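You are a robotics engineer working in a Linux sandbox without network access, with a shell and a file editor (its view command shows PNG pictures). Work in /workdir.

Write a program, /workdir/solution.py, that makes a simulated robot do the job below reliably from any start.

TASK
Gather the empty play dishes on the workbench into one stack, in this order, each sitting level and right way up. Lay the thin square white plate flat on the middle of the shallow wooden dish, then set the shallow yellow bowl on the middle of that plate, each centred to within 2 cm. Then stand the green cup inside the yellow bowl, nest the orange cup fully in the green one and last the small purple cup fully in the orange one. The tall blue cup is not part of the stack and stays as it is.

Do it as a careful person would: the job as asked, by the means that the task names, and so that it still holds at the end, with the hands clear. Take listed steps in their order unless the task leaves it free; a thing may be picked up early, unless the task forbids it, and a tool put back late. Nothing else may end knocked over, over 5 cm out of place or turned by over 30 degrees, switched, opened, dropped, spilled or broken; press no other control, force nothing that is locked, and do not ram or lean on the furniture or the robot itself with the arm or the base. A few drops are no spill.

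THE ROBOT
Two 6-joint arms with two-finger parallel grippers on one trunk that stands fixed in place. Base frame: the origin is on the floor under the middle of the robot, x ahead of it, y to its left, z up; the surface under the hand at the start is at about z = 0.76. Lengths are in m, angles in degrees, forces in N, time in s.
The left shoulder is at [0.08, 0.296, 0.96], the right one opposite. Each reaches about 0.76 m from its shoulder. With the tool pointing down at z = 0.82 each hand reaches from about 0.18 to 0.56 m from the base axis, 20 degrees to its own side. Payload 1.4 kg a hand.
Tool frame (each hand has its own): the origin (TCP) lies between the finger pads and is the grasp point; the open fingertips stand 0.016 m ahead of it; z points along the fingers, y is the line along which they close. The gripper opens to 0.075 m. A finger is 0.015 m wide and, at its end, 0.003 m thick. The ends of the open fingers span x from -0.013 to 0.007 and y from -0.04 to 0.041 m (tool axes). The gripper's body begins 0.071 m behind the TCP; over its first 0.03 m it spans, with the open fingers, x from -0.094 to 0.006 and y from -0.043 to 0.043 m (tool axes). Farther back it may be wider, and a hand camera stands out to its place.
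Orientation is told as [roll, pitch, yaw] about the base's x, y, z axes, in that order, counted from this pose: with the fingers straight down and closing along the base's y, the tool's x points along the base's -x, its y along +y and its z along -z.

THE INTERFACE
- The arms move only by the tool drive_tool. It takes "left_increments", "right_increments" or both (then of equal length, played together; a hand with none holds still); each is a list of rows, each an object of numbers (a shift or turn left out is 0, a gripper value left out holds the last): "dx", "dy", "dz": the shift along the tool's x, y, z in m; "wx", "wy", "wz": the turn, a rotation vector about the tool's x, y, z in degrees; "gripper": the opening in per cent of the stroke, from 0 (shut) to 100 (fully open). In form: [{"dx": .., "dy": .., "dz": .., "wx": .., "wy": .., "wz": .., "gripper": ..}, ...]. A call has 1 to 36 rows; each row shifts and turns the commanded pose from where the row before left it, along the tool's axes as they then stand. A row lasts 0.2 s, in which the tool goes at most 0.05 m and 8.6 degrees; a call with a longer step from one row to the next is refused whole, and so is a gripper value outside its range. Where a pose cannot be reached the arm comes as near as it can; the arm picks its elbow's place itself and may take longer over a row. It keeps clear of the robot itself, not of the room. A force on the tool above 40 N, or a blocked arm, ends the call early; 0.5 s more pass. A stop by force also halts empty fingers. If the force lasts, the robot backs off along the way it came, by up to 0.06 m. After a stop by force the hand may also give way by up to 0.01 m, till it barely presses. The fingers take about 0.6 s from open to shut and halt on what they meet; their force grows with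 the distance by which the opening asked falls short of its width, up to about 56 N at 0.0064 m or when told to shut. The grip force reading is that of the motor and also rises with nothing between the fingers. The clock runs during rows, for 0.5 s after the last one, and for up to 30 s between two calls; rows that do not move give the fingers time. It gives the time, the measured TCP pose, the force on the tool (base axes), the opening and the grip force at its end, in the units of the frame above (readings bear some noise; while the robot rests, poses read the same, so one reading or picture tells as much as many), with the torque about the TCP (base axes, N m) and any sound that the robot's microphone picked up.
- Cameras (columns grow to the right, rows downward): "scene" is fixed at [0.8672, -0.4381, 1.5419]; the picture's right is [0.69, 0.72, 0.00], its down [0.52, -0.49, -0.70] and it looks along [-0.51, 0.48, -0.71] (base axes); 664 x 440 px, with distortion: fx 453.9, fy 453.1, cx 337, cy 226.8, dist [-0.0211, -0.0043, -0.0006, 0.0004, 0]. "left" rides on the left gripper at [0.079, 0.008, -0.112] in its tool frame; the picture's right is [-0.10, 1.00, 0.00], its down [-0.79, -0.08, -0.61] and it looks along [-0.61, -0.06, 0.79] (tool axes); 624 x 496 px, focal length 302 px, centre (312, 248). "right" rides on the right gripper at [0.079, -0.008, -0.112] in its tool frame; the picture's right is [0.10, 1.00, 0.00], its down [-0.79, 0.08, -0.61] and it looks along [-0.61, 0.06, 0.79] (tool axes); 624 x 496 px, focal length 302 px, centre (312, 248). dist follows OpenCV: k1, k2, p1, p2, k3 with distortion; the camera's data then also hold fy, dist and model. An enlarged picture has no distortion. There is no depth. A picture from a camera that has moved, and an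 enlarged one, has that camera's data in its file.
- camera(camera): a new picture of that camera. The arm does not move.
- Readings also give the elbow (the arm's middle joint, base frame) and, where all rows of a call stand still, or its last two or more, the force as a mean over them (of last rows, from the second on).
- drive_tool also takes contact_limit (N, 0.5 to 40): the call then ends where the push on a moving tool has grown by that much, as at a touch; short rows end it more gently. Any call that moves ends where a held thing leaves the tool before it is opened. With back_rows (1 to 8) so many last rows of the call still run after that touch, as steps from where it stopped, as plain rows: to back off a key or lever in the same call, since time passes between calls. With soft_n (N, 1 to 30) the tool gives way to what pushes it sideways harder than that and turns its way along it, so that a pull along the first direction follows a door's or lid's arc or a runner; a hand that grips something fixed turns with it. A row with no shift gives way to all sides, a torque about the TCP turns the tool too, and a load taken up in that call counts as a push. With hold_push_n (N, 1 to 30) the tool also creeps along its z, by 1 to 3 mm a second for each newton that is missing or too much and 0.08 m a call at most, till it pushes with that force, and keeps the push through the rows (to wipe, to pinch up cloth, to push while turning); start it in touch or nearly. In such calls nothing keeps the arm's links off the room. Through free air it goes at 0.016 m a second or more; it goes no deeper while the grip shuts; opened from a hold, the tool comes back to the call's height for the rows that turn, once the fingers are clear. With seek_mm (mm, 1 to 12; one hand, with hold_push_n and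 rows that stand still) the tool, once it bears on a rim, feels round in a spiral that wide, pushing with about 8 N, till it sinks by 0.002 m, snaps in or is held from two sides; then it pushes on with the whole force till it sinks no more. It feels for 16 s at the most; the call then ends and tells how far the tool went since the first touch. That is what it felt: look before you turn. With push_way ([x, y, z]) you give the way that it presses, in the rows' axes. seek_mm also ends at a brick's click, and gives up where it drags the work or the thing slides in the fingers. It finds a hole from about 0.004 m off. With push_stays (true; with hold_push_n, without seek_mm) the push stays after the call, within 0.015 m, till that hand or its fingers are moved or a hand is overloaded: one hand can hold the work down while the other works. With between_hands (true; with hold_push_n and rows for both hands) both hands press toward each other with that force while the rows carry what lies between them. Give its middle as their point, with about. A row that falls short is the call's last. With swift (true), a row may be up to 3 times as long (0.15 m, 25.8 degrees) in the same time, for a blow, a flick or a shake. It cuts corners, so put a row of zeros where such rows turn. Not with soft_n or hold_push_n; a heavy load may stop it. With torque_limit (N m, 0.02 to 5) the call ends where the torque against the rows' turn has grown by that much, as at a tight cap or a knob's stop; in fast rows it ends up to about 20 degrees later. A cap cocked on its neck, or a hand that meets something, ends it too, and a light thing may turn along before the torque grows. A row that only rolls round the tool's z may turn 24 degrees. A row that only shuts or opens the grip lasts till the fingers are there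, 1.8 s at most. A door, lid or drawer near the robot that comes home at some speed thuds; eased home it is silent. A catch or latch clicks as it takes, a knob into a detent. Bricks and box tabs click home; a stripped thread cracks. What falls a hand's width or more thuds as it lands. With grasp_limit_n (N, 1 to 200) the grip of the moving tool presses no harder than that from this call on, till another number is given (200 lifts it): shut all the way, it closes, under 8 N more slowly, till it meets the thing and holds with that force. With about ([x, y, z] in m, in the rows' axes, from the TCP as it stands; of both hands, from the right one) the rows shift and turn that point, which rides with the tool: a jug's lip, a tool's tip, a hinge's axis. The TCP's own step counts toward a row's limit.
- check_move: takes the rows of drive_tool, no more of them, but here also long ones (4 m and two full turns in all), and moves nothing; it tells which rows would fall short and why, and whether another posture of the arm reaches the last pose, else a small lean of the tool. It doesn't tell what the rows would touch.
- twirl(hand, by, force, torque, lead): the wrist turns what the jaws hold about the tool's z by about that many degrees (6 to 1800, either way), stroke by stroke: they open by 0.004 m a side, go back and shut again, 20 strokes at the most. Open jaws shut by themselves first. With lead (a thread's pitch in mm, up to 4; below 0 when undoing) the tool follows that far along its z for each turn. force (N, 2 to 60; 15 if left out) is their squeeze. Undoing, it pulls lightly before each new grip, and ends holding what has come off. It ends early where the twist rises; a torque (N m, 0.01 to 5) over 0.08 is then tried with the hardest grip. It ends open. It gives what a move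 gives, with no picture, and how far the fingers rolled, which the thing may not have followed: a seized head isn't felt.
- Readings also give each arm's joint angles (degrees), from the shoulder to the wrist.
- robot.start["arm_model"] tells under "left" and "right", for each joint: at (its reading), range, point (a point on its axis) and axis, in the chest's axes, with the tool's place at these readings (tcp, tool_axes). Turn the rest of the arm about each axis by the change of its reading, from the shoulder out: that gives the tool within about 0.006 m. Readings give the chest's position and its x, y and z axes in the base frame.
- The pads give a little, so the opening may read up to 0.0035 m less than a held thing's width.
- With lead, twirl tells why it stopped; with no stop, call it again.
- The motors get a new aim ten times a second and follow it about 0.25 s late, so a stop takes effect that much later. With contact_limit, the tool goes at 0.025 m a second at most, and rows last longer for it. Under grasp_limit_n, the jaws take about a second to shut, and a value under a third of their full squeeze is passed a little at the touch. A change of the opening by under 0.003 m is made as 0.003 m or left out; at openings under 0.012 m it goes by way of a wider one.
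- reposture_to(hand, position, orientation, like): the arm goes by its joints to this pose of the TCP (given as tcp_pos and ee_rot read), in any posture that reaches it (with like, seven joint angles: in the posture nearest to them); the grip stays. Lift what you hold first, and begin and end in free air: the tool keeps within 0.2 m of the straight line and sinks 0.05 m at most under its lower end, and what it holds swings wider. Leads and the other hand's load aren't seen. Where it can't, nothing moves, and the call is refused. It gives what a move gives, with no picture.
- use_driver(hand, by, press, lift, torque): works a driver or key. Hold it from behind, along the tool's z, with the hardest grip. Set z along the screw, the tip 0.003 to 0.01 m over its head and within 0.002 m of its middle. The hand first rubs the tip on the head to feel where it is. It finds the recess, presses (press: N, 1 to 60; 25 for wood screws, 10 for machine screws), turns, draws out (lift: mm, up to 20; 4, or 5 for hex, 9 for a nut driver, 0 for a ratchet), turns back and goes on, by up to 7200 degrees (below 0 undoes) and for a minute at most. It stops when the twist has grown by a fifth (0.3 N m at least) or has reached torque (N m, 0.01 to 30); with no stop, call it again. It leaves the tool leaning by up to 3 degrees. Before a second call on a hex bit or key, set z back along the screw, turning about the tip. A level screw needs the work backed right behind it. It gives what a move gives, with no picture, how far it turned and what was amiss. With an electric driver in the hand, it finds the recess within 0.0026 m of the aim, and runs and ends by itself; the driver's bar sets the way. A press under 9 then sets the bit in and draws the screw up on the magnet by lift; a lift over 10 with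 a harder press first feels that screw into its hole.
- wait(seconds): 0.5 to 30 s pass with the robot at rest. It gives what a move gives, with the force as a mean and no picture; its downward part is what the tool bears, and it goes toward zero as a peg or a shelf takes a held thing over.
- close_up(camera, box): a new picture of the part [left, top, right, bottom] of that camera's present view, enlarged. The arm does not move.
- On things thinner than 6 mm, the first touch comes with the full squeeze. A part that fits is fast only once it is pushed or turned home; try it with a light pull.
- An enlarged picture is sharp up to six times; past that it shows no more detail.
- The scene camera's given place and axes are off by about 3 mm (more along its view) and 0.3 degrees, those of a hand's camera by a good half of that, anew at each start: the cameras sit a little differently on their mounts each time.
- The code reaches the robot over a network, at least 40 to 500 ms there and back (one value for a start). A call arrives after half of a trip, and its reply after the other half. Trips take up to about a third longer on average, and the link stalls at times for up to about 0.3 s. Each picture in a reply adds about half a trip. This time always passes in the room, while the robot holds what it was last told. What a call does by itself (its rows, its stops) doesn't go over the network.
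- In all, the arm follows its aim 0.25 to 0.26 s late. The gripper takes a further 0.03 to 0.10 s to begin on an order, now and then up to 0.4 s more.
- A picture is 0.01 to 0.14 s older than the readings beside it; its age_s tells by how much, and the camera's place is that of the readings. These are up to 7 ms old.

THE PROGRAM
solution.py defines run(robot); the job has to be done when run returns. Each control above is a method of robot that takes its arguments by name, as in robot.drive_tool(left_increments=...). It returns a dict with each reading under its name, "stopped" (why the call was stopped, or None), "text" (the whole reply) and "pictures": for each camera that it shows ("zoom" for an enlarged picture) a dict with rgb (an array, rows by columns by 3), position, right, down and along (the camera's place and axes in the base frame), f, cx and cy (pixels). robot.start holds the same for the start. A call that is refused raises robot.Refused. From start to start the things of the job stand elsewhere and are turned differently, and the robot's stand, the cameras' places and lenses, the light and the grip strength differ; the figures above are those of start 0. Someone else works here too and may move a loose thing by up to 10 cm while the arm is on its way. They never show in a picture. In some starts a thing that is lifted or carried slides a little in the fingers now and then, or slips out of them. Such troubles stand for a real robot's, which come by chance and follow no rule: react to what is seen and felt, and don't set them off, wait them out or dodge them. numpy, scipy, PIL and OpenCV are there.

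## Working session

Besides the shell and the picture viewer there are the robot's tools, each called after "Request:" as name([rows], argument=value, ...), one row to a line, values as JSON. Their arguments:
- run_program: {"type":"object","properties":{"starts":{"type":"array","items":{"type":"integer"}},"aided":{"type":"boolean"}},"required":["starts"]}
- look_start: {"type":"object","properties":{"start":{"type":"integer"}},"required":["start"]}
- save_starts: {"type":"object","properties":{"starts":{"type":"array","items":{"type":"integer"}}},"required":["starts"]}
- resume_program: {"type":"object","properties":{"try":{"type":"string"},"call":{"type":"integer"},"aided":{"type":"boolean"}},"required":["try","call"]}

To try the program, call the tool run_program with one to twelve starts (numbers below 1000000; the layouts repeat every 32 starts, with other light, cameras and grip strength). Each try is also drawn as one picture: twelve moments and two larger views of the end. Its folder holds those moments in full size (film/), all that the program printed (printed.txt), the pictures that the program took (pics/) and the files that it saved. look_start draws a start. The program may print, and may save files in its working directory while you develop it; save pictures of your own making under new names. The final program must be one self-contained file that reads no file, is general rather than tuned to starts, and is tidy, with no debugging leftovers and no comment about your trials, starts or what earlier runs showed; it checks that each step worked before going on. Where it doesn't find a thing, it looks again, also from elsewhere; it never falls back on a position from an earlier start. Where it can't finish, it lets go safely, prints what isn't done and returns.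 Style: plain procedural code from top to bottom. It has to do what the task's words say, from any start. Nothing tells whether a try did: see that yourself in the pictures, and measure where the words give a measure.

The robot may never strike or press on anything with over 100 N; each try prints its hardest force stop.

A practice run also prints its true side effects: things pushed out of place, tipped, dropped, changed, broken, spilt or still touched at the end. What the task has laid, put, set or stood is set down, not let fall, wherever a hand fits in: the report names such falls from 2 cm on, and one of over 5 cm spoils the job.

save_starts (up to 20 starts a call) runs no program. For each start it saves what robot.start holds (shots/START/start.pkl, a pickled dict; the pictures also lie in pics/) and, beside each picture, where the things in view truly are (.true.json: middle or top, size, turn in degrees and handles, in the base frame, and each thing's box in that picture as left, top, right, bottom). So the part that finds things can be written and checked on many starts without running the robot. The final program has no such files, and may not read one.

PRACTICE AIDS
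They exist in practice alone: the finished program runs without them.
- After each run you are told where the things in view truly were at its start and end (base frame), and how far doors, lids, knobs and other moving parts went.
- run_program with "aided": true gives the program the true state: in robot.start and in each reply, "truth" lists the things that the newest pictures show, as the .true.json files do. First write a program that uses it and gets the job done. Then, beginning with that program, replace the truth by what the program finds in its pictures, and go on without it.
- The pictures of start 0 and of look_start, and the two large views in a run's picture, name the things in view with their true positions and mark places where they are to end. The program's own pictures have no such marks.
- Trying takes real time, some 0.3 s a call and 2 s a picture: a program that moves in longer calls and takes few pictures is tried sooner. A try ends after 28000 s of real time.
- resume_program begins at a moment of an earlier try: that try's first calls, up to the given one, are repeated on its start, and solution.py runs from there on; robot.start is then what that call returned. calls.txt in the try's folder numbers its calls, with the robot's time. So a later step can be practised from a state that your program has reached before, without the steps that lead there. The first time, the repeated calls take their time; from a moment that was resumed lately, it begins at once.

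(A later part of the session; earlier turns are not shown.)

```bash
cd /workdir/dev; cat p5_steps.py
```

```text
# ---------------------------------------------------------------- the plate

def holding(job, hand):
    return job.now[hand + "_opening"] > 0.0007


def take_hold(job, hand, kind, pose):
    """Note that a hand now holds a piece, with this pose in the tool's frame."""
    if not holding(job, hand):
        raise Trouble(f"the fingers missed the {kind}")
    job.held = SimpleNamespace(kind=kind, hand=hand, pose=pose, measured=False, looks=[],
                               taken=tool(job, hand), source=job.things.pop(kind))


def scoop(side, slant, pitch):
    """Two tool poses in the plate's frame: with the lower of the open fingers under a corner, and
    clamped on that corner.  The camera's side of the hand is towards the plate's +x."""
    sideways = np.array([0.0, -side, 0.0])
    ahead = np.cos(slant) * np.array([1.0, 0, 0]) + np.sin(slant) * sideways
    flat = np.stack([np.cross(side * UP, ahead), side * UP, ahead], 1)
    corner = -unit(np.array([1.0, 0, 0]) + sideways)
    pitched = turn(pitch * np.cross(UP, ahead)) @ flat
    under = 0.044 * corner - 0.012 * UP + pitched @ [-0.001, side * STROKE / 2, -TIP]
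    clamped = 0.0425 * corner + PLATE_THICK / 2 * UP + flat @ [-0.001, 0, -TIP]
    return (under, pitched), (clamped, flat)


def before_corner(plate, under, back, up=0.0):
    """The scooping pose, drawn back and raised."""
    pose = compose(plate, under)
    return shifted(pose, up * UP - back * unit(pose[1][:, 2] * [1, 1, 0]))


def lay_poses(seat, quarter, slope, hold):
    """Tool poses for laying the plate on a seat: its far edge stands; the loosened fingers follow it
    a little; its near edge sinks on the open lower finger (two poses); that finger is drawn out; the
    hand is clear."""
    # Resting on one finger, the plate slides ahead and slews as it sinks; it starts short and askew by that much.
    side = np.sign(inverse(hold)[0][1])
    flat = seat[1] @ turn((quarter * np.pi / 2 + side * np.radians(5)) * UP)
    R = flat @ turn([0, slope, 0])
    ahead = flat[:, 0]
    edge = seat[0] + (PLATE_HALF - 0.022) * ahead + side * 0.002 * flat[:, 1]
    stood = compose((edge - PLATE_HALF * R[:, 0], R), inverse(hold))
    deeper = shifted(stood, 0.006 * ahead - 0.003 * UP)
    opened = shifted(deeper, -LAY_OPENING / 2 * R[:, 2])
    start = placed(opened, np.array([0.001, 0, TIP]))[2] - edge[2]
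    sunk = []
    for drop in np.array([0.5, 1]) * (start - 0.016):
        height = 2 * PLATE_HALF * np.sin(slope) + opened[0][2] - stood[0][2] - drop
        run = np.sqrt(4 * PLATE_HALF ** 2 - height ** 2) - 2 * PLATE_HALF * np.cos(slope)
        sunk.append(shifted(deeper, (LAY_OPENING / 2 * np.sin(slope) + 0.003 - run) * ahead - drop * UP))
    drawn = shifted(sunk[1], -0.03 * ahead + 0.002 * UP)
    return stood, deeper, *sunk, drawn, shifted(drawn, -0.005 * ahead + 0.05 * UP)


def plan_lay(job, hand, hold, seat):
    """The easiest way to lay the plate that the scene camera can watch: cost, quarter turn and slope."""
    plans = []
    for quarter in range(4):
        for slope in np.radians([40, 47, 54, 61]):
            poses = lay_poses(seat, quarter, slope, hold)
            cost = 2 * effort(job, hand, tuple(map(np.array, zip(*poses))), LAY_OPENING, ("dish", "plate")).mean()
            plate = compose(poses[0], hold)
            blocked = screened(job, hand, poses[0], placed(plate, corners("plate")[:4] * [0.9, 0.9, 1]))
            facing = unit(job.eye - plate[0]) @ plate[1][:, 2]
            cost += 0.6 * blocked ** 2 + 6 * np.clip(1 - facing / 0.5, 0, 1.2) ** 2
            plans.append((cost + 4 * (slope - np.radians(47)) ** 2, quarter, slope))
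    return min(plans)


def plan_scoop(job):
    """The easiest way to take the plate: cost, hand, quarter turn of the plate's frame, and the scoop."""
    plans = []
    p, R = job.things["plate"]
    for hand in SHOULDERS:
        for side in (1, -1):
            for slant in np.radians([30, 45, 60]):
                later = plan_lay(job, hand, inverse(scoop(side, slant, 0)[1]), seat_of(job, "plate"))[0]
                for pitch in np.radians([6, 10, 14, 17]):
                    under, clamped = scoop(side, slant, pitch)
                    for quarter in range(4):
                        plate = p, R @ turn(quarter * np.pi / 2 * UP)
                        poses = before_corner(plate, under, 0.05, 0.09), before_corner(plate, under, 0.0)
                        cost = sum(effort(job, hand, pose, STROKE, ("plate", "blue")) for pose in poses)
                        cost += later + 16 * pitch ** 2 + 10 * (pitch > 0.25) + 8 * (slant - np.pi / 4) ** 2
                        plans.append((cost, hand, quarter, (under, clamped)))
    return min(plans, key=lambda plan: plan[0])


def take_plate(job):
    cost, hand, quarter, (under, clamped) = plan_scoop(job)
    if cost >= 400:
        raise Trouble("no hand can both take and lay the plate")
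    job.things["plate"] = compose(job.things["plate"], upright(0, 0, 0, quarter * np.pi / 2))
    make_room(job, hand)
    travel(job, hand, before_corner(job.things["plate"], under, 0.05, 0.09), STROKE)
    sight(job, hand, "plate", wide=True)
    plate = job.things["plate"]
    job.refuge = hand, before_corner(plate, under, 0.05)
    for back in (0.05, 0.03):
        reach(job, hand, before_corner(plate, under, back), within=0.004)
        sight(job, hand, "plate", wide=False)
    reach(job, hand, before_corner(plate, under, 0.014), 0.005, within=0.004)
    reach(job, hand, before_corner(plate, under, 0.0), 0.005, within=0.0025)
    sight(job, hand, "plate", wide=False)
    grip(job, hand, 0.068, 0.06, 0.052, 0.044, 0.036, 0.028, 0.02, 0.012, 0.0, 0.0)
    take_hold(job, hand, "plate", inverse(clamped))
    job.refuge = None
    drive(job, hand, [shifted(tool(job, hand), 0.035 * UP)], 0.008)


def watch_plate(job, rise):
    """Measure the held plate and the dish in one enlarged scene picture."""
    hand, hold = job.held.hand, job.held.pose
    expected = compose(tool(job, hand), hold)
    view = scene_view(job, (expected[0] + job.things["dish"][0]) / 2)
    others = occluders(job, "plate")
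    starts = search_across(view, [("plate", expected)], others, 0.035, 1)
    pose, agree, seen = best_fit(view, "plate", expected, (0.008, rise, 3, 6), others, starts)
    if not convincing(agree, seen):
        raise Trouble("the plate is not seen in the fingers")
    correct(job, hand, compose(pose, inverse(hold)))
    pose, agree, seen = fit(view, "dish", job.things["dish"], (0.002, 0.0005, 0.2, 1), occluders(job, "dish"))
    if seen > 0.3 and not convincing(agree, seen):
        raise Trouble("the dish is not where it was")


def let_plate_down(job, poses):
    hand = job.held.hand
    _, deeper, midway, lowered, drawn, away = poses
    for force in (12, 2):
        grip(job, hand, 0.0, force=force)
    job.held = None
    grip(job, hand, 0.008, 0.014, force=2)
    job.refuge = hand, away
    drive(job, hand, [deeper], 0.004)
    grip(job, hand, 0.022, 0.03, 0.04, LAY_OPENING)
    drive(job, hand, [midway, shifted(lowered, 0.003 * UP)], 0.004)
    reach(job, hand, lowered, 0.004, within=0.003)
    drive(job, hand, [drawn], 0.004)
    drive(job, hand, [away], 0.015)
    job.refuge = None


def lay_plate(job):
    hand, seat = job.held.hand, seat_of(job, "plate")
    cost, quarter, slope = plan_lay(job, hand, job.held.pose, seat)
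    if cost >= 300:
        raise Trouble("the dish is out of reach")
    poses = lay_poses(seat, quarter, slope, job.held.pose)
    stood = poses[0]
    travel(job, hand, shifted(stood, 0.04 * UP))
    job.refuge = hand, tool(job, hand)
    watch_plate(job, 0.003)
    reach(job, hand, shifted(stood, 0.016 * UP), within=0.002)
    watch_plate(job, 0.002)
    reach(job, hand, shifted(stood, 0.007 * UP), 0.005, within=0.002)
    touch_down(job, hand)
    lowest = placed(compose(tool(job, hand), job.held.pose), corners("plate"))[:, 2].min()
    correct(job, hand, shifted(tool(job, hand), (SEATS["plate"] - 0.002 - lowest) * UP))
    drive(job, hand, [shifted(stood, 0.008 * UP)], 0.005)
    watch_plate(job, 0.001)
    reach(job, hand, shifted(stood, 0.005 * UP), 0.005, within=0.002)
    drive(job, hand, [shifted(stood, -0.002 * UP)], 0.003)
    job.things["plate"] = seat
    let_plate_down(job, poses)


# ---------------------------------------------------------------- the bowl and the cups

def pinch(kind, side, pitch):
    """The tool's pose in a vessel's frame with one finger on each face of its wall."""
    rim, _, height = ROUND[kind]
    flare = np.radians(20 if kind == "bowl" else 4)
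    depth = 0.012 if kind in NESTED else 0.018
    wall = np.array([np.sin(flare), 0, np.cos(flare)])
    y = side * np.array([np.cos(flare), 0, -np.sin(flare)])
    along = np.cross(wall, y)
    z = -wall * np.cos(pitch) - along * np.sin(pitch)
    ahead = TIP * np.cos(pitch) + max(0.007 * np.sin(pitch), -0.005 * np.sin(pitch))
    p = np.array([rim - 0.002, 0, height]) + 0.003 * along - (depth - ahead) * wall
    return p, np.stack([np.cross(y, z), y, z], 1)


def all_round(pose, grasp):
    """The tool's poses for a grasp taken at every angle round a vessel."""
    turns = pose[1] @ turn(np.radians(np.arange(0, 360, 8))[:, None] * UP)
    return pose[0] + turns @ grasp[0], turns @ grasp[1]


def looking_pose(pose):
    return shifted(pose, -0.075 * pose[1][..., 2])


def take_effort(job, hand, poses, ignore):
    stages = (poses, shifted(poses, 0.05 * UP), looking_pose(poses))
    return sum(effort(job, hand, stage, PINCH_OPENING, ignore) for stage in stages) / 2


def put_effort(job, hand, kind, poses):
    stages = (shifted(poses, 0.005 * UP), shifted(poses, entry_height(kind) * UP))
    ignore = ORDER[:ORDER.index(kind) + 1]
    return sum(effort(job, hand, stage, PINCH_OPENING, ignore) for stage in stages) * 0.75


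def top_of(kind):
    return SEATS[kind] + corners(kind)[:, 2].max()


def entry_height(kind):
    """How far over its seat a vessel is clear of the stack under it."""
    top = max(top_of(lower) for lower in ORDER[:ORDER.index(kind)])
    return top - SEATS[kind] + (0.022 if kind == "bowl" else 0.014)


def support_of(kind):
    return ORDER[ORDER.index(kind) - 1]


def seat_of(job, kind):
    """A piece's pose when it sits in the middle of the one under it."""
    support = support_of(kind)
    return compose(job.things[support], upright(0, 0, SEATS[kind] - SEATS[support]))


def plan_pinch(job, kind, source, target):
    """The easiest way to move a vessel from one pose to another: cost, hand and the tool's pose."""
    plans = []
    ignore = ORDER if on_dish(job, source) else [kind]
    for hand in SHOULDERS:
        for side in (1, -1):
            for pitch in np.radians([-12, 0, 10, 20, 28, 36, 44, 52]):
                grasp = pinch(kind, side, pitch)
                poses = all_round(source, grasp)
                taking = take_effort(job, hand, poses, ignore)
                putting = put_effort(job, hand, kind, all_round(target, grasp))
                i = taking.argmin()
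                cost = taking[i] + min(putting.min(), 2 * RELAY) + 4 * pitch ** 2
                plans.append((cost, hand, (poses[0][i], poses[1][i])))
    return min(plans, key=lambda plan: plan[0])


def pinch_vessel(job, kind):
    cost, hand, pose = plan_pinch(job, kind, job.things[kind], seat_of(job, kind))
    if cost >= 400:
        raise Trouble(f"no hand can take the {kind}")
    make_room(job, hand)
    travel(job, hand, looking_pose(pose), PINCH_OPENING)
    job.refuge = hand, shifted(pose, 0.04 * UP)
    sight(job, hand, kind, wide=True)
    reach(job, hand, shifted(pose, 0.028 * UP), 0.015, within=0.003)
    sight(job, hand, kind, wide=False)
    reach(job, hand, pose, within=0.002)
    sight(job, hand, kind, wide=False)
    reach(job, hand, pose)
    grip(job, hand, 0.02, 0.012, 0.0, 0.0)
    take_hold(job, hand, kind, compose(inverse(tool(job, hand)), job.things[kind]))


def take_vessel(job, kind):
    """Pinch a vessel and lift it.  A nested cup that pulls the one under it along is left where it is."""
    pinch_vessel(job, kind)
    held, hand = job.held, job.held.hand
    drive(job, hand, [shifted(held.taken, 0.025 * UP)], 0.008)
    if kind in NESTED and on_dish(job, held.source):
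        try:
            sight(job, hand, support_of(kind), wide=False)
        except Trouble:
            drive(job, hand, [held.taken], 0.005)
            let_go(job, held.source)
            raise
    job.refuge = None
    check_hold(job, hand_view(job, hand))


def over(job, seat, facing, height):
    """The tool's pose, turned about like facing, that has the held vessel this high over a seat.
    It is held level, so that it comes down on the high side of a seat that leans."""
    p, R = job.held.pose
    facing = levelling(facing @ R[:, 2]) @ facing
    lean = seat[1][:, 2] * [1, 1, 0] * min(height + 0.015, 0.055)
    return seat[0] + lean + height * UP - facing @ p, facing


def look_past_load(job, hover, height):
    """A tool pose near one that hovers this high over the stack, with a free view of the stack's top."""
    held, support = job.held, support_of(job.held.kind)
    back = hover[1][:, 2] / hover[1][2, 2] * [1, 1, 0]
    across = unit(hover[1][:, 1] * [1, 1, 0])
    rim = placed(job.things[support], np.split(corners(support), 2)[0])
    looks = []
    for aside in (0.085, -0.085, 0.06, -0.06):
        for up in (0.0, 0.03, 0.06):
            pose = shifted(hover, (height + up / 2) * back + aside * across + up * UP)
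            load = compose(pose, held.pose)
            others = [(kind, at) for kind, at in job.things.items() if kind != support] + [(held.kind, load)]
            cost = effort(job, held.hand, pose, 0.0) + 8 * np.linalg.norm(pose[0] - tool(job, held.hand)[0])
            cost += 6 * hidden({"pos": placed(pose, CAMERA)}, rim, others).mean() ** 2 - 60 * abs(aside) + 25 * up
            gap = gaps(job, placed(load, corners(held.kind)), 0.0, ["dish"] + stacked(job))
            cost += 20 * np.clip(1 - gap / 0.03, 0, 1)
            looks.append((cost + 2 * sum(np.linalg.norm(pose[0] - p) < 0.02 for p in held.looks), pose))
    pose = min(looks, key=lambda look: look[0])[1]
    held.looks.append(pose[0])
    return pose


def plan_put(job, seat):
    """The tool's rotation that holds the vessel in the hand on a seat with the least effort."""
    poses = all_round(seat, inverse(job.held.pose))
    costs = put_effort(job, job.held.hand, job.held.kind, poses)
    if costs.min() >= 400:
        raise Trouble("the stack is out of reach")
    return poses[1][costs.argmin()]


def strained(job):
    """Whether stacking the held vessel is a strain, and another grasp would do better."""
    kind, hand = job.held.kind, job.held.hand
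    seat = seat_of(job, kind)
    cost = put_effort(job, hand, kind, all_round(seat, inverse(job.held.pose))).min()
    return cost > RELAY * (1 + len(job.tried[kind]) // 2) and cost > plan_pinch(job, kind, MIDDLE, seat)[0] + 1


def set_down(job):
    """Feel for the height at which the held vessel stands.  The soft wrist slips aside as it bears,
    so the hand rises again and comes down lightly to that height."""
    hand = job.held.hand
    p, R = tool(job, hand)
    touch_down(job, hand)
    standing = np.r_[p[:2], tool(job, hand)[0][2]], R
    drive(job, hand, [shifted(standing, 0.009 * UP)], 0.004)
    reach(job, hand, shifted(standing, 0.006 * UP), 0.003, within=0.002)
    drive(job, hand, [standing], 0.003)


def ease_into_bowl(job, seat, facing):
    """Bring the held green cup level and to just short of the bowl's wall; pressed into it, it would wedge askew."""
    for height in (0.004, 0.001):
        sight(job, job.held.hand, "bowl", wide=False)
        reach(job, job.held.hand, over(job, seat, facing, height), 0.003, within=0.0012)


def enter_cup(job, seat, facing):
    """Take the held cup's foot past the rim under it in short steps, each aimed anew."""
    kind, hand = job.held.kind, job.held.hand
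    for depth in (0.0, 0.004, 0.009):
        goal = over(job, seat, facing, top_of(support_of(kind)) - SEATS[kind] - depth)
        drive(job, hand, [goal], 0.003)
    if tool(job, hand)[0][2] - goal[0][2] > 0.006:
        raise Trouble(f"the {kind} is caught on the rim")
    sight(job, hand, support_of(kind), wide=False)


def sink_into_cup(job, seat, facing):
    """Lower the held cup until the finger tips are just over the rim under them, and let go.  The outer
    finger has no room between the two walls, and lifting again might pull the other cup along."""
    kind, hand = job.held.kind, job.held.hand
    tips = placed(over(job, seat, facing, 0), np.array([[0.007, 0, TIP], [-0.005, 0, TIP]]))
    lowest = top_of(support_of(kind)) - SEATS[kind] + 0.003 - ((tips - seat[0]) @ seat[1][:, 2]).min()
    goal = over(job, seat, facing, lowest)
    try:
        for height in (0.015, 0.005):
            drive(job, hand, [over(job, seat, facing, lowest + height)], 0.004)
        for _ in range(4):
            if not -0.0015 < tool(job, hand)[0][2] - goal[0][2] < 0.0025:
                drive(job, hand, [goal], 0.003)
    finally:
        let_go(job, seat)


def stack_vessel(job):
    """Put the held vessel on the stack, or set it aside for a better grasp."""
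    kind, hand = job.held.kind, job.held.hand
    support, seat, entry = support_of(kind), seat_of(job, kind), entry_height(kind)
    if strained(job):
        return set_aside(job)
    facing = plan_put(job, seat)
    travel(job, hand, look_past_load(job, over(job, seat, facing, entry + 0.005), min(entry + 0.02, 0.06)))
    sight(job, hand, "green" if kind in NESTED else support, wide=True)
    if strained(job):
        return set_aside(job)
    if leeway(job, hand, over(job, seat, facing, entry)).min() < 0.15:
        facing = plan_put(job, seat)
    travel(job, hand, over(job, seat, facing, entry))
    job.refuge = hand, tool(job, hand)
    sight(job, hand, support, wide=False)
    reach(job, hand, over(job, seat, facing, entry - 0.006))
    sight(job, hand, support, wide=False)
    reach(job, hand, over(job, seat, facing, 0.009 if kind == "green" else entry - 0.012), within=0.002)
    if kind in NESTED:
        enter_cup(job, seat, facing)
        return sink_into_cup(job, seat, facing)
    if kind == "green":
        ease_into_bowl(job, seat, facing)
    else:
        set_down(job)
    return let_go(job, seat)


def straighten_cups(job):
    """Pinch the walls of the cups in the bowl together and set them level, without taking them out."""
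    seat = seat_of(job, "green")
    pinch_vessel(job, "green")
    try:
        ease_into_bowl(job, seat, tool(job, job.held.hand)[1])
    finally:
        let_go(job, seat)


def let_go(job, place):
    """Open the fingers at once, so that the vessel has no time to swing in them, and lift the hand."""
    hand = job.held.hand
    job.things[job.held.kind] = place
    job.held = None
    grip(job, hand, PINCH_OPENING)
    drive(job, hand, [shifted(tool(job, hand), 0.04 * UP)], 0.01)
    job.refuge = None


def bare_spots(job):
    """Places on the bench that show nothing but wood, those that both hands reach best first."""
    view = scene_view(job)
    wood = colour_mask(view, "dish")
    spots = [upright(x, y, BENCH) for x in np.arange(0.3, 0.5, 0.03) for y in np.arange(-0.4, 0.41, 0.04)]
    disc = np.vstack([radius * ring(16) for radius in (0.02, 0.045, 0.07)])
    taken = np.array([pose[0] for pose in job.things.values()] + [np.zeros(3)])
    spots = [spot for spot in spots if np.linalg.norm((taken - spot[0])[:, :2], axis=1).min() > 0.13
             and sample(wood, project(view, (spot[0] + disc)[None])).mean() > 0.9]
    return sorted(spots, key=lambda spot: np.linalg.norm(spot[0] - MIDDLE[0]))


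def set_aside(job):
    """Set what a hand holds down on a bare part of the bench."""
    kind, hand = job.held.kind, job.held.hand
    spots, plans = bare_spots(job), []
    if job.held.source[0][2] == BENCH:
        spots.append(upright(*job.held.source[0]))
    for spot in spots:
        if kind == "plate":
            cost, quarter, slope = plan_lay(job, hand, job.held.pose, spot)
            poses = lay_poses(spot, quarter, slope, job.held.pose)
        else:
            around = all_round(spot, inverse(job.held.pose))
            costs = effort(job, hand, around, PINCH_OPENING)
            cost, poses = 5 * costs.min(), [(around[0][costs.argmin()], around[1][costs.argmin()])]
        plans.append((cost, spot, poses))
        if cost < 15:
            break
    cost, spot, poses = min(plans, key=lambda plan: plan[0], default=(1000, None, None))
    if cost >= 300:
        raise Trouble(f"there is no room to set the {kind} down")
    pose = poses[0]
    travel(job, hand, shifted(pose, 0.03 * UP))
    reach(job, hand, shifted(pose, 0.014 * UP), within=0.004)
    if kind == "plate":
        touch_down(job, hand)
        correct(job, hand, shifted(tool(job, hand), (pose[0][2] - 0.002 - tool(job, hand)[0][2]) * UP))
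        job.things[kind] = spot
        let_plate_down(job, poses)
    else:
        set_down(job)
        let_go(job, spot)


def on_dish(job, pose):
    return np.linalg.norm(pose[0][:2] - job.things["dish"][0][:2]) < 0.05
```

```bash
cd /workdir/dev; cat p6_main.py hook.py; cat st.sh lg.sh lq.sh
```

```text
# ---------------------------------------------------------------- the job

def begin(robot):
    job = SimpleNamespace(robot=robot, now=dict(robot.start), things={}, box=None, held=None, refuge=None,
                          kind="plate", active="left", tried={kind: [] for kind in ORDER})
    job.eye = np.array(robot.start["pictures"]["scene"]["position"], float)
    job.error = {hand: (np.zeros(3), np.eye(3)) for hand in SHOULDERS}
    job.lead = {hand: np.zeros(6) for hand in SHOULDERS}
    job.gain = {name: colour_gain(picture, np.ones(3)) for name, picture in robot.start["pictures"].items()}
    return job


def still_there(job, view, kind):
    """Whether a level piece is seen about where it was; its place is brought up to date."""
    known = job.things[kind]
    starts = [known] + [start for start, _ in search(view, kind, known[0][2], near(known[0], 0.025))]
    fits = [fit(view, kind, start, (0.005, 0.0005, 0.3, 5), occluders(job, kind)) for start in starts]
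    pose, agree, seen = max(fits, key=agreement)
    if convincing(agree, seen):
        job.things[kind] = upright(*pose[0][:2], known[0][2], yaw_of(pose[1]))
    return convincing(agree, seen)


def settled(job, view, kind, pose):
    """The pose of a cup that sits all the way down, as told by the middle of its rim alone."""
    p, R = seat_of(job, kind)
    height, axis = ROUND[kind][2], R[:, 2]
    ray = placed(pose, height * UP) - view["pos"]
    rim = view["pos"] + ray * ((p - view["pos"]) @ axis + height) / (ray @ axis)
    if np.linalg.norm(rim - p - height * axis) > 0.007:
        return pose
    if kind == "green":
        axis = unit(rim - p - SWIVEL * axis)
    return rim - height * axis, levelling(pose[1][:, 2], axis) @ pose[1]


def measure(job, view, kind):
    """Measure how a piece sits in the stack.  Returns whether it is seen there."""
    if kind in ("plate", "bowl") and (still_there(job, view, kind) or kind != stacked(job)[-1]):
        return True
    known, others = job.things[kind], occluders(job, kind)
    seat = seat_of(job, kind) if support_of(kind) in job.things else known
    spread = (0.003, 0.008, 4, 10) if kind in NESTED else (0.004, 0.002, 4, 10)
    if kind not in CUPS:
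        spread = (0.01, 0.003, 6, 10)
    starts = [known] + search_across(view, [(kind, known)], others, 0.03, 1)
    pose, agree, seen = best_fit(view, kind, (seat[0], known[1]), spread, others, starts)
    if convincing(agree, seen):
        supported = kind in CUPS and support_of(kind) in job.things
        job.things[kind] = settled(job, view, kind, pose) if supported else pose
    return convincing(agree, seen)


def stacked(job):
    """The pieces that lie on the dish, from the bottom up."""
    if "dish" not in job.things:
        return []
    return [kind for kind in ORDER[1:] if kind in job.things and on_dish(job, job.things[kind])]


def fault(job, kind):
    """What is wrong with a piece's place in the stack, or None."""
    if kind not in stacked(job) or support_of(kind) not in ["dish"] + stacked(job):
        return "is not in the stack"
    p, R = compose(inverse(seat_of(job, kind)), job.things[kind])
    if p[2] > (0.011 if kind in NESTED else 0.008):
        return "does not sit all the way down"
    if np.hypot(*p[:2]) > (0.019 if kind == "plate" else 0.015):
        return "is off the middle"
    if tilt_of(R) > (3 if kind == "bowl" else 9):
        return "is not level"
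    return None


def leaning(job):
    """Whether the cups sit in the bowl but lean in it."""
    stack = stacked(job)
    if "green" not in stack or any(fault(job, kind) for kind in stack if kind in CUPS):
        return False
    return tilt_of(job.things["green"][1]) > MOST_LEAN[stack[-1]]


def check_stack(job):
    """Find the dish and measure what lies on it.  A top piece that is not seen there is forgotten."""
    stack, before = stacked(job), job.things.get("dish")
    view = before and scene_view(job, before[0] + 0.03 * UP)
    if not before or not still_there(job, view, "dish"):
        load = {kind: job.things.pop(kind) for kind in stack}
        find(job, "dish")
        job.things.update(load)
        view = scene_view(job, job.things["dish"][0] + 0.03 * UP)
    for kind in stack:
        job.things[kind] = shifted(job.things[kind], job.things["dish"][0] - before[0])
    for kind in stack:
        if not measure(job, view, kind) and kind == stack[-1]:
            del job.things[kind]
    DBG2(job)


def survey(job):
    """Take the free hands out of the way and look where everything is."""
    for hand in SHOULDERS:
        if job.held is None or job.held.hand != hand:
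            park(job, hand)
    scene_view(job)
    if not job.things:
        find(job, "plate")
    if job.things.get("plate", (UP,))[0][2] == PERCH:
        job.things["blue"] = upright(*job.things["plate"][0][:2], BENCH)
    check_stack(job)
    job.box = job.box or find_box(job.scene, job.things["dish"][0])
    if job.held is None:
        for kind in ORDER[1:]:
            if kind not in stacked(job) and not (kind in job.things and still_there(job, job.scene, kind)):
                find(job, kind)


def next_piece(job):
    """The top piece of the stack if it is worth setting again, else the first that is missing, or None."""
    stack = stacked(job)
    if job.held is None and stack and stack[-1] != "plate" and fault(job, stack[-1]) and len(job.tried[stack[-1]]) < 4:
        return stack[-1]
    return next((kind for kind in ORDER[1:] if kind not in stack), None)


def back_off(job):
    """Get the hands away from the pieces after a step went wrong."""
    if job.held is not None:
        grip(job, job.held.hand, 0.0, 0.0)
        if not holding(job, job.held.hand):
            job.held = None
    if job.refuge is not None:
        hand, pose = job.refuge
        job.refuge = None
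        drive(job, hand, [pose], 0.008)
    if job.held is not None:
        stand_by(job)


def give_up(job):
    """Empty the hands safely and take them clear."""
    for _ in range(3):
        try:
            back_off(job)
            if job.held is not None:
                set_aside(job)
            for hand in SHOULDERS:
                park(job, hand)
            return
        except Trouble as trouble:
            print(f"Could not let go: {trouble}.")


def run(robot):
    job = begin(robot)
    while len(job.tried[job.kind]) < MOST_TRIES:
        try:
            back_off(job)
            survey(job)
            kind = next_piece(job)
            if job.held is None and leaning(job) and len(job.tried["green"]) < MOST_TRIES - 1:
                job.kind = "green"
                straighten_cups(job)
            elif kind is None:
                break
            elif job.held is not None and job.held.kind != kind:
                job.kind = kind
                set_aside(job)
            elif kind == "plate":
                job.kind = kind
                if job.held is None:
                    take_plate(job)
                lay_plate(job)
            else:
                job.kind = kind
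                if job.held is None:
                    take_vessel(job, kind)
                stack_vessel(job)
        except Trouble as trouble:
            print(f"Trying again: {trouble}.")
            DBG3(job, trouble)
        job.tried[job.kind].append(tool(job, job.active)[1])
    else:
        give_up(job)
    faults = [f"the {kind} {fault(job, kind)}" for kind in ORDER[1:] if fault(job, kind)]
    faults += [f"the cups lean by {tilt_of(job.things['green'][1]):.0f} degrees"] if leaning(job) else []
    print("Not done: " + "; ".join(faults) + "." if faults else "The stack is complete.")


# ---------------------------------------------------------------- DEV HOOK
import pickle as _pk, os as _os, sys as _sys, traceback as _tb
np.set_printoptions(precision=1, suppress=True, linewidth=200)
_N = {'art tile':'plate','coin dish':'dish','bubble trough':'bowl','big nesting cup':'green','middle nesting cup':'orange','small nesting cup':'purple','plastic cup':'blue'}
_S = SimpleNamespace(job=None, n=0, log=[], calls=0, T={}, sum=[])
_print = print
def print(*a, **k):
    t = ' '.join(map(str, a))
    if t.startswith(('Trying', 'Could', 'Trace', 'The ', 'Not ', 'SUM')): _S.sum.append(f"{_S.job.now['clock']:.0f}s v{_S.n} " + t[-400:])
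    with open('log.txt', 'a') as f: f.write(t + '\n')
_drive = drive
def drive(job, hand, poses, step, opening=None):
    _S.goal = poses[-1]
    _drive(job, hand, poses, step, opening)
_fit, _begin, _send, _run, _correct, _make_view = fit, begin, send, run, correct, make_view
def begin(robot):
    _S.job = _begin(robot); return _S.job
def make_view(picture, gain):
    v = _make_view(picture, gain); _S.n += 1; v['n'] = _S.n; v['gain'] = gain
    for t in _S.job.now.get('truth', []):
        if t['name'] in _N: _S.T[_N[t['name']]] = t
    cv2.imwrite(f'v{_S.n:03d}.jpg', picture['rgb'][..., ::-1], [cv2.IMWRITE_JPEG_QUALITY, 97])
    v['pic'] = {k: x for k, x in picture.items() if k != 'rgb'}
    return v
def fit(view, kind, prior, spread, others=(), start=None):
    r = _fit(view, kind, prior, spread, others, start)
    (p, R), a, s = r
    f = _sys._getframe(1)
    while f.f_code.co_name in ('<genexpr>', '<listcomp>', 'best_fit'): f = f.f_back
    by = f.f_code.co_name
    line = f"  v{view['n']:03d} {by[:10]:10s} {kind:6s} a {a:.2f} s {s:.2f} dp {(p - prior[0]) * 1000} dr {np.degrees(rotvec_of(R @ prior[1].T))}"
    if kind in _S.T:
        t = _S.T[kind]; c = p + R[:, 2] * corners(kind)[:, 2].max() / 2
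        line += f" | true {np.array(t['centre']) * 1000} tilt {t['tilt']} err {(c - t['centre']) * 1000}"
    print(line)
    _S.log.append(dict(n=view['n'], kind=kind, prior=prior, spread=spread, others=list(others), start=start, result=r, pic=view['pic'], gain=view['gain'],
                       pos=view['pos'], axes=view['axes'], free=np.packbits(view['free'] > 0.5), T=dict(_S.T), by=by))
    return r
def correct(job, hand, pose):
    _correct(job, hand, pose); print(f"     error {hand} {job.error[hand][0] * 1000} {np.degrees(rotvec_of(job.error[hand][1]))}")
def send(job, hand, rows, **options):
    try: _send(job, hand, rows, **options)
    finally:
        n = job.now; f = _sys._getframe(1); name = "send"
        while f.f_code.co_name in ('drive', 'reach', 'travel', 'grip', 'touch_down', 'release', 'let_go'): name = f.f_code.co_name; f = f.f_back
        print(f"{n['clock']:6.1f} {f.f_code.co_name}:{name} {hand[0]} rows {len(rows)} at {tool(job, hand)[0] * 1000} miss {(tool(job, hand)[0] - _S.goal[0]) * 1000} F {np.array(n[hand + '_contact_force'])} open {n[hand + '_opening'] * 1000:.1f} gf {n[hand + '_gripper_force']} q {np.round(joints_for(hand, *read_pose(job, hand))).astype(int)}",
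              n['text'][:200].replace('\n', ' ') if n['stopped'] or 'reach' in n['text'] else '')
def run(robot):
    try: _run(robot)
    except Exception: print(_tb.format_exc())
    _print(*_S.sum, sep='\n')
    _pk.dump(_S.log, open('fits.pkl', 'wb'))
def DBG2(job):
    line = []
    for k in stacked(job):
        if support_of(k) not in job.things: continue
        p, R = compose(inverse(seat_of(job, k)), job.things[k]); t = _S.T.get(k)
        d = f"{np.hypot(*(np.array(t['centre']) - _S.T[support_of(k)]['centre'])[:2]) * 1000:.0f}" if t else ''
        line.append(f"{k[:2]} {np.hypot(*p[:2]) * 1000:.0f}/{d}mm {tilt_of(job.things[k][1]):.1f}/{t['tilt'] if t else ''}d" + (f" z{p[2]*1000:.0f}" if k in NESTED else ''))
    if line: print('SEAT', ' | '.join(line))
def DBG3(job, trouble):
    if 'stopped' in str(trouble):
        job.now.update(job.robot.wait(seconds=1)); scene_view(job); hand_view(job, job.active)
#!/bin/bash
# st.sh run-number : short summary of each start
for d in /workdir/runs/$1_*; do echo "== $(basename $d) $(grep -o '^ *[0-9]*\.[0-9] ' $d/log.txt | tail -1)s green: $(grep -h '^SEAT.*gr ' $d/log.txt | awk -F'|' '{split($3,a," "); printf "%s%s ", (NF==3?"g":NF==4?"o":"p"), a[3]}')"; grep -h '^SEAT' $d/log.txt | tail -1 | cut -c6-; done
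#!/bin/bash
# lg.sh run from to  (clock range)
awk -v a=$2 -v b=$3 '$1 ~ /^[0-9]+\.[0-9]$/ {t=$1+0} t>=a && t<=b' /workdir/runs/$1*/log.txt | grep -v 'still_ther\|pick_out' | sed 's/  */ /g; s/\[ /[/g; s/ \]/]/g; s/ gf [0-9.]*//' | cut -c1-175
#!/bin/bash
/workdir/dev/lg.sh "$@" | awk '{k=$1 $2 $3; if (k!=p || $1 !~ /^v/) print; p=k}'
```

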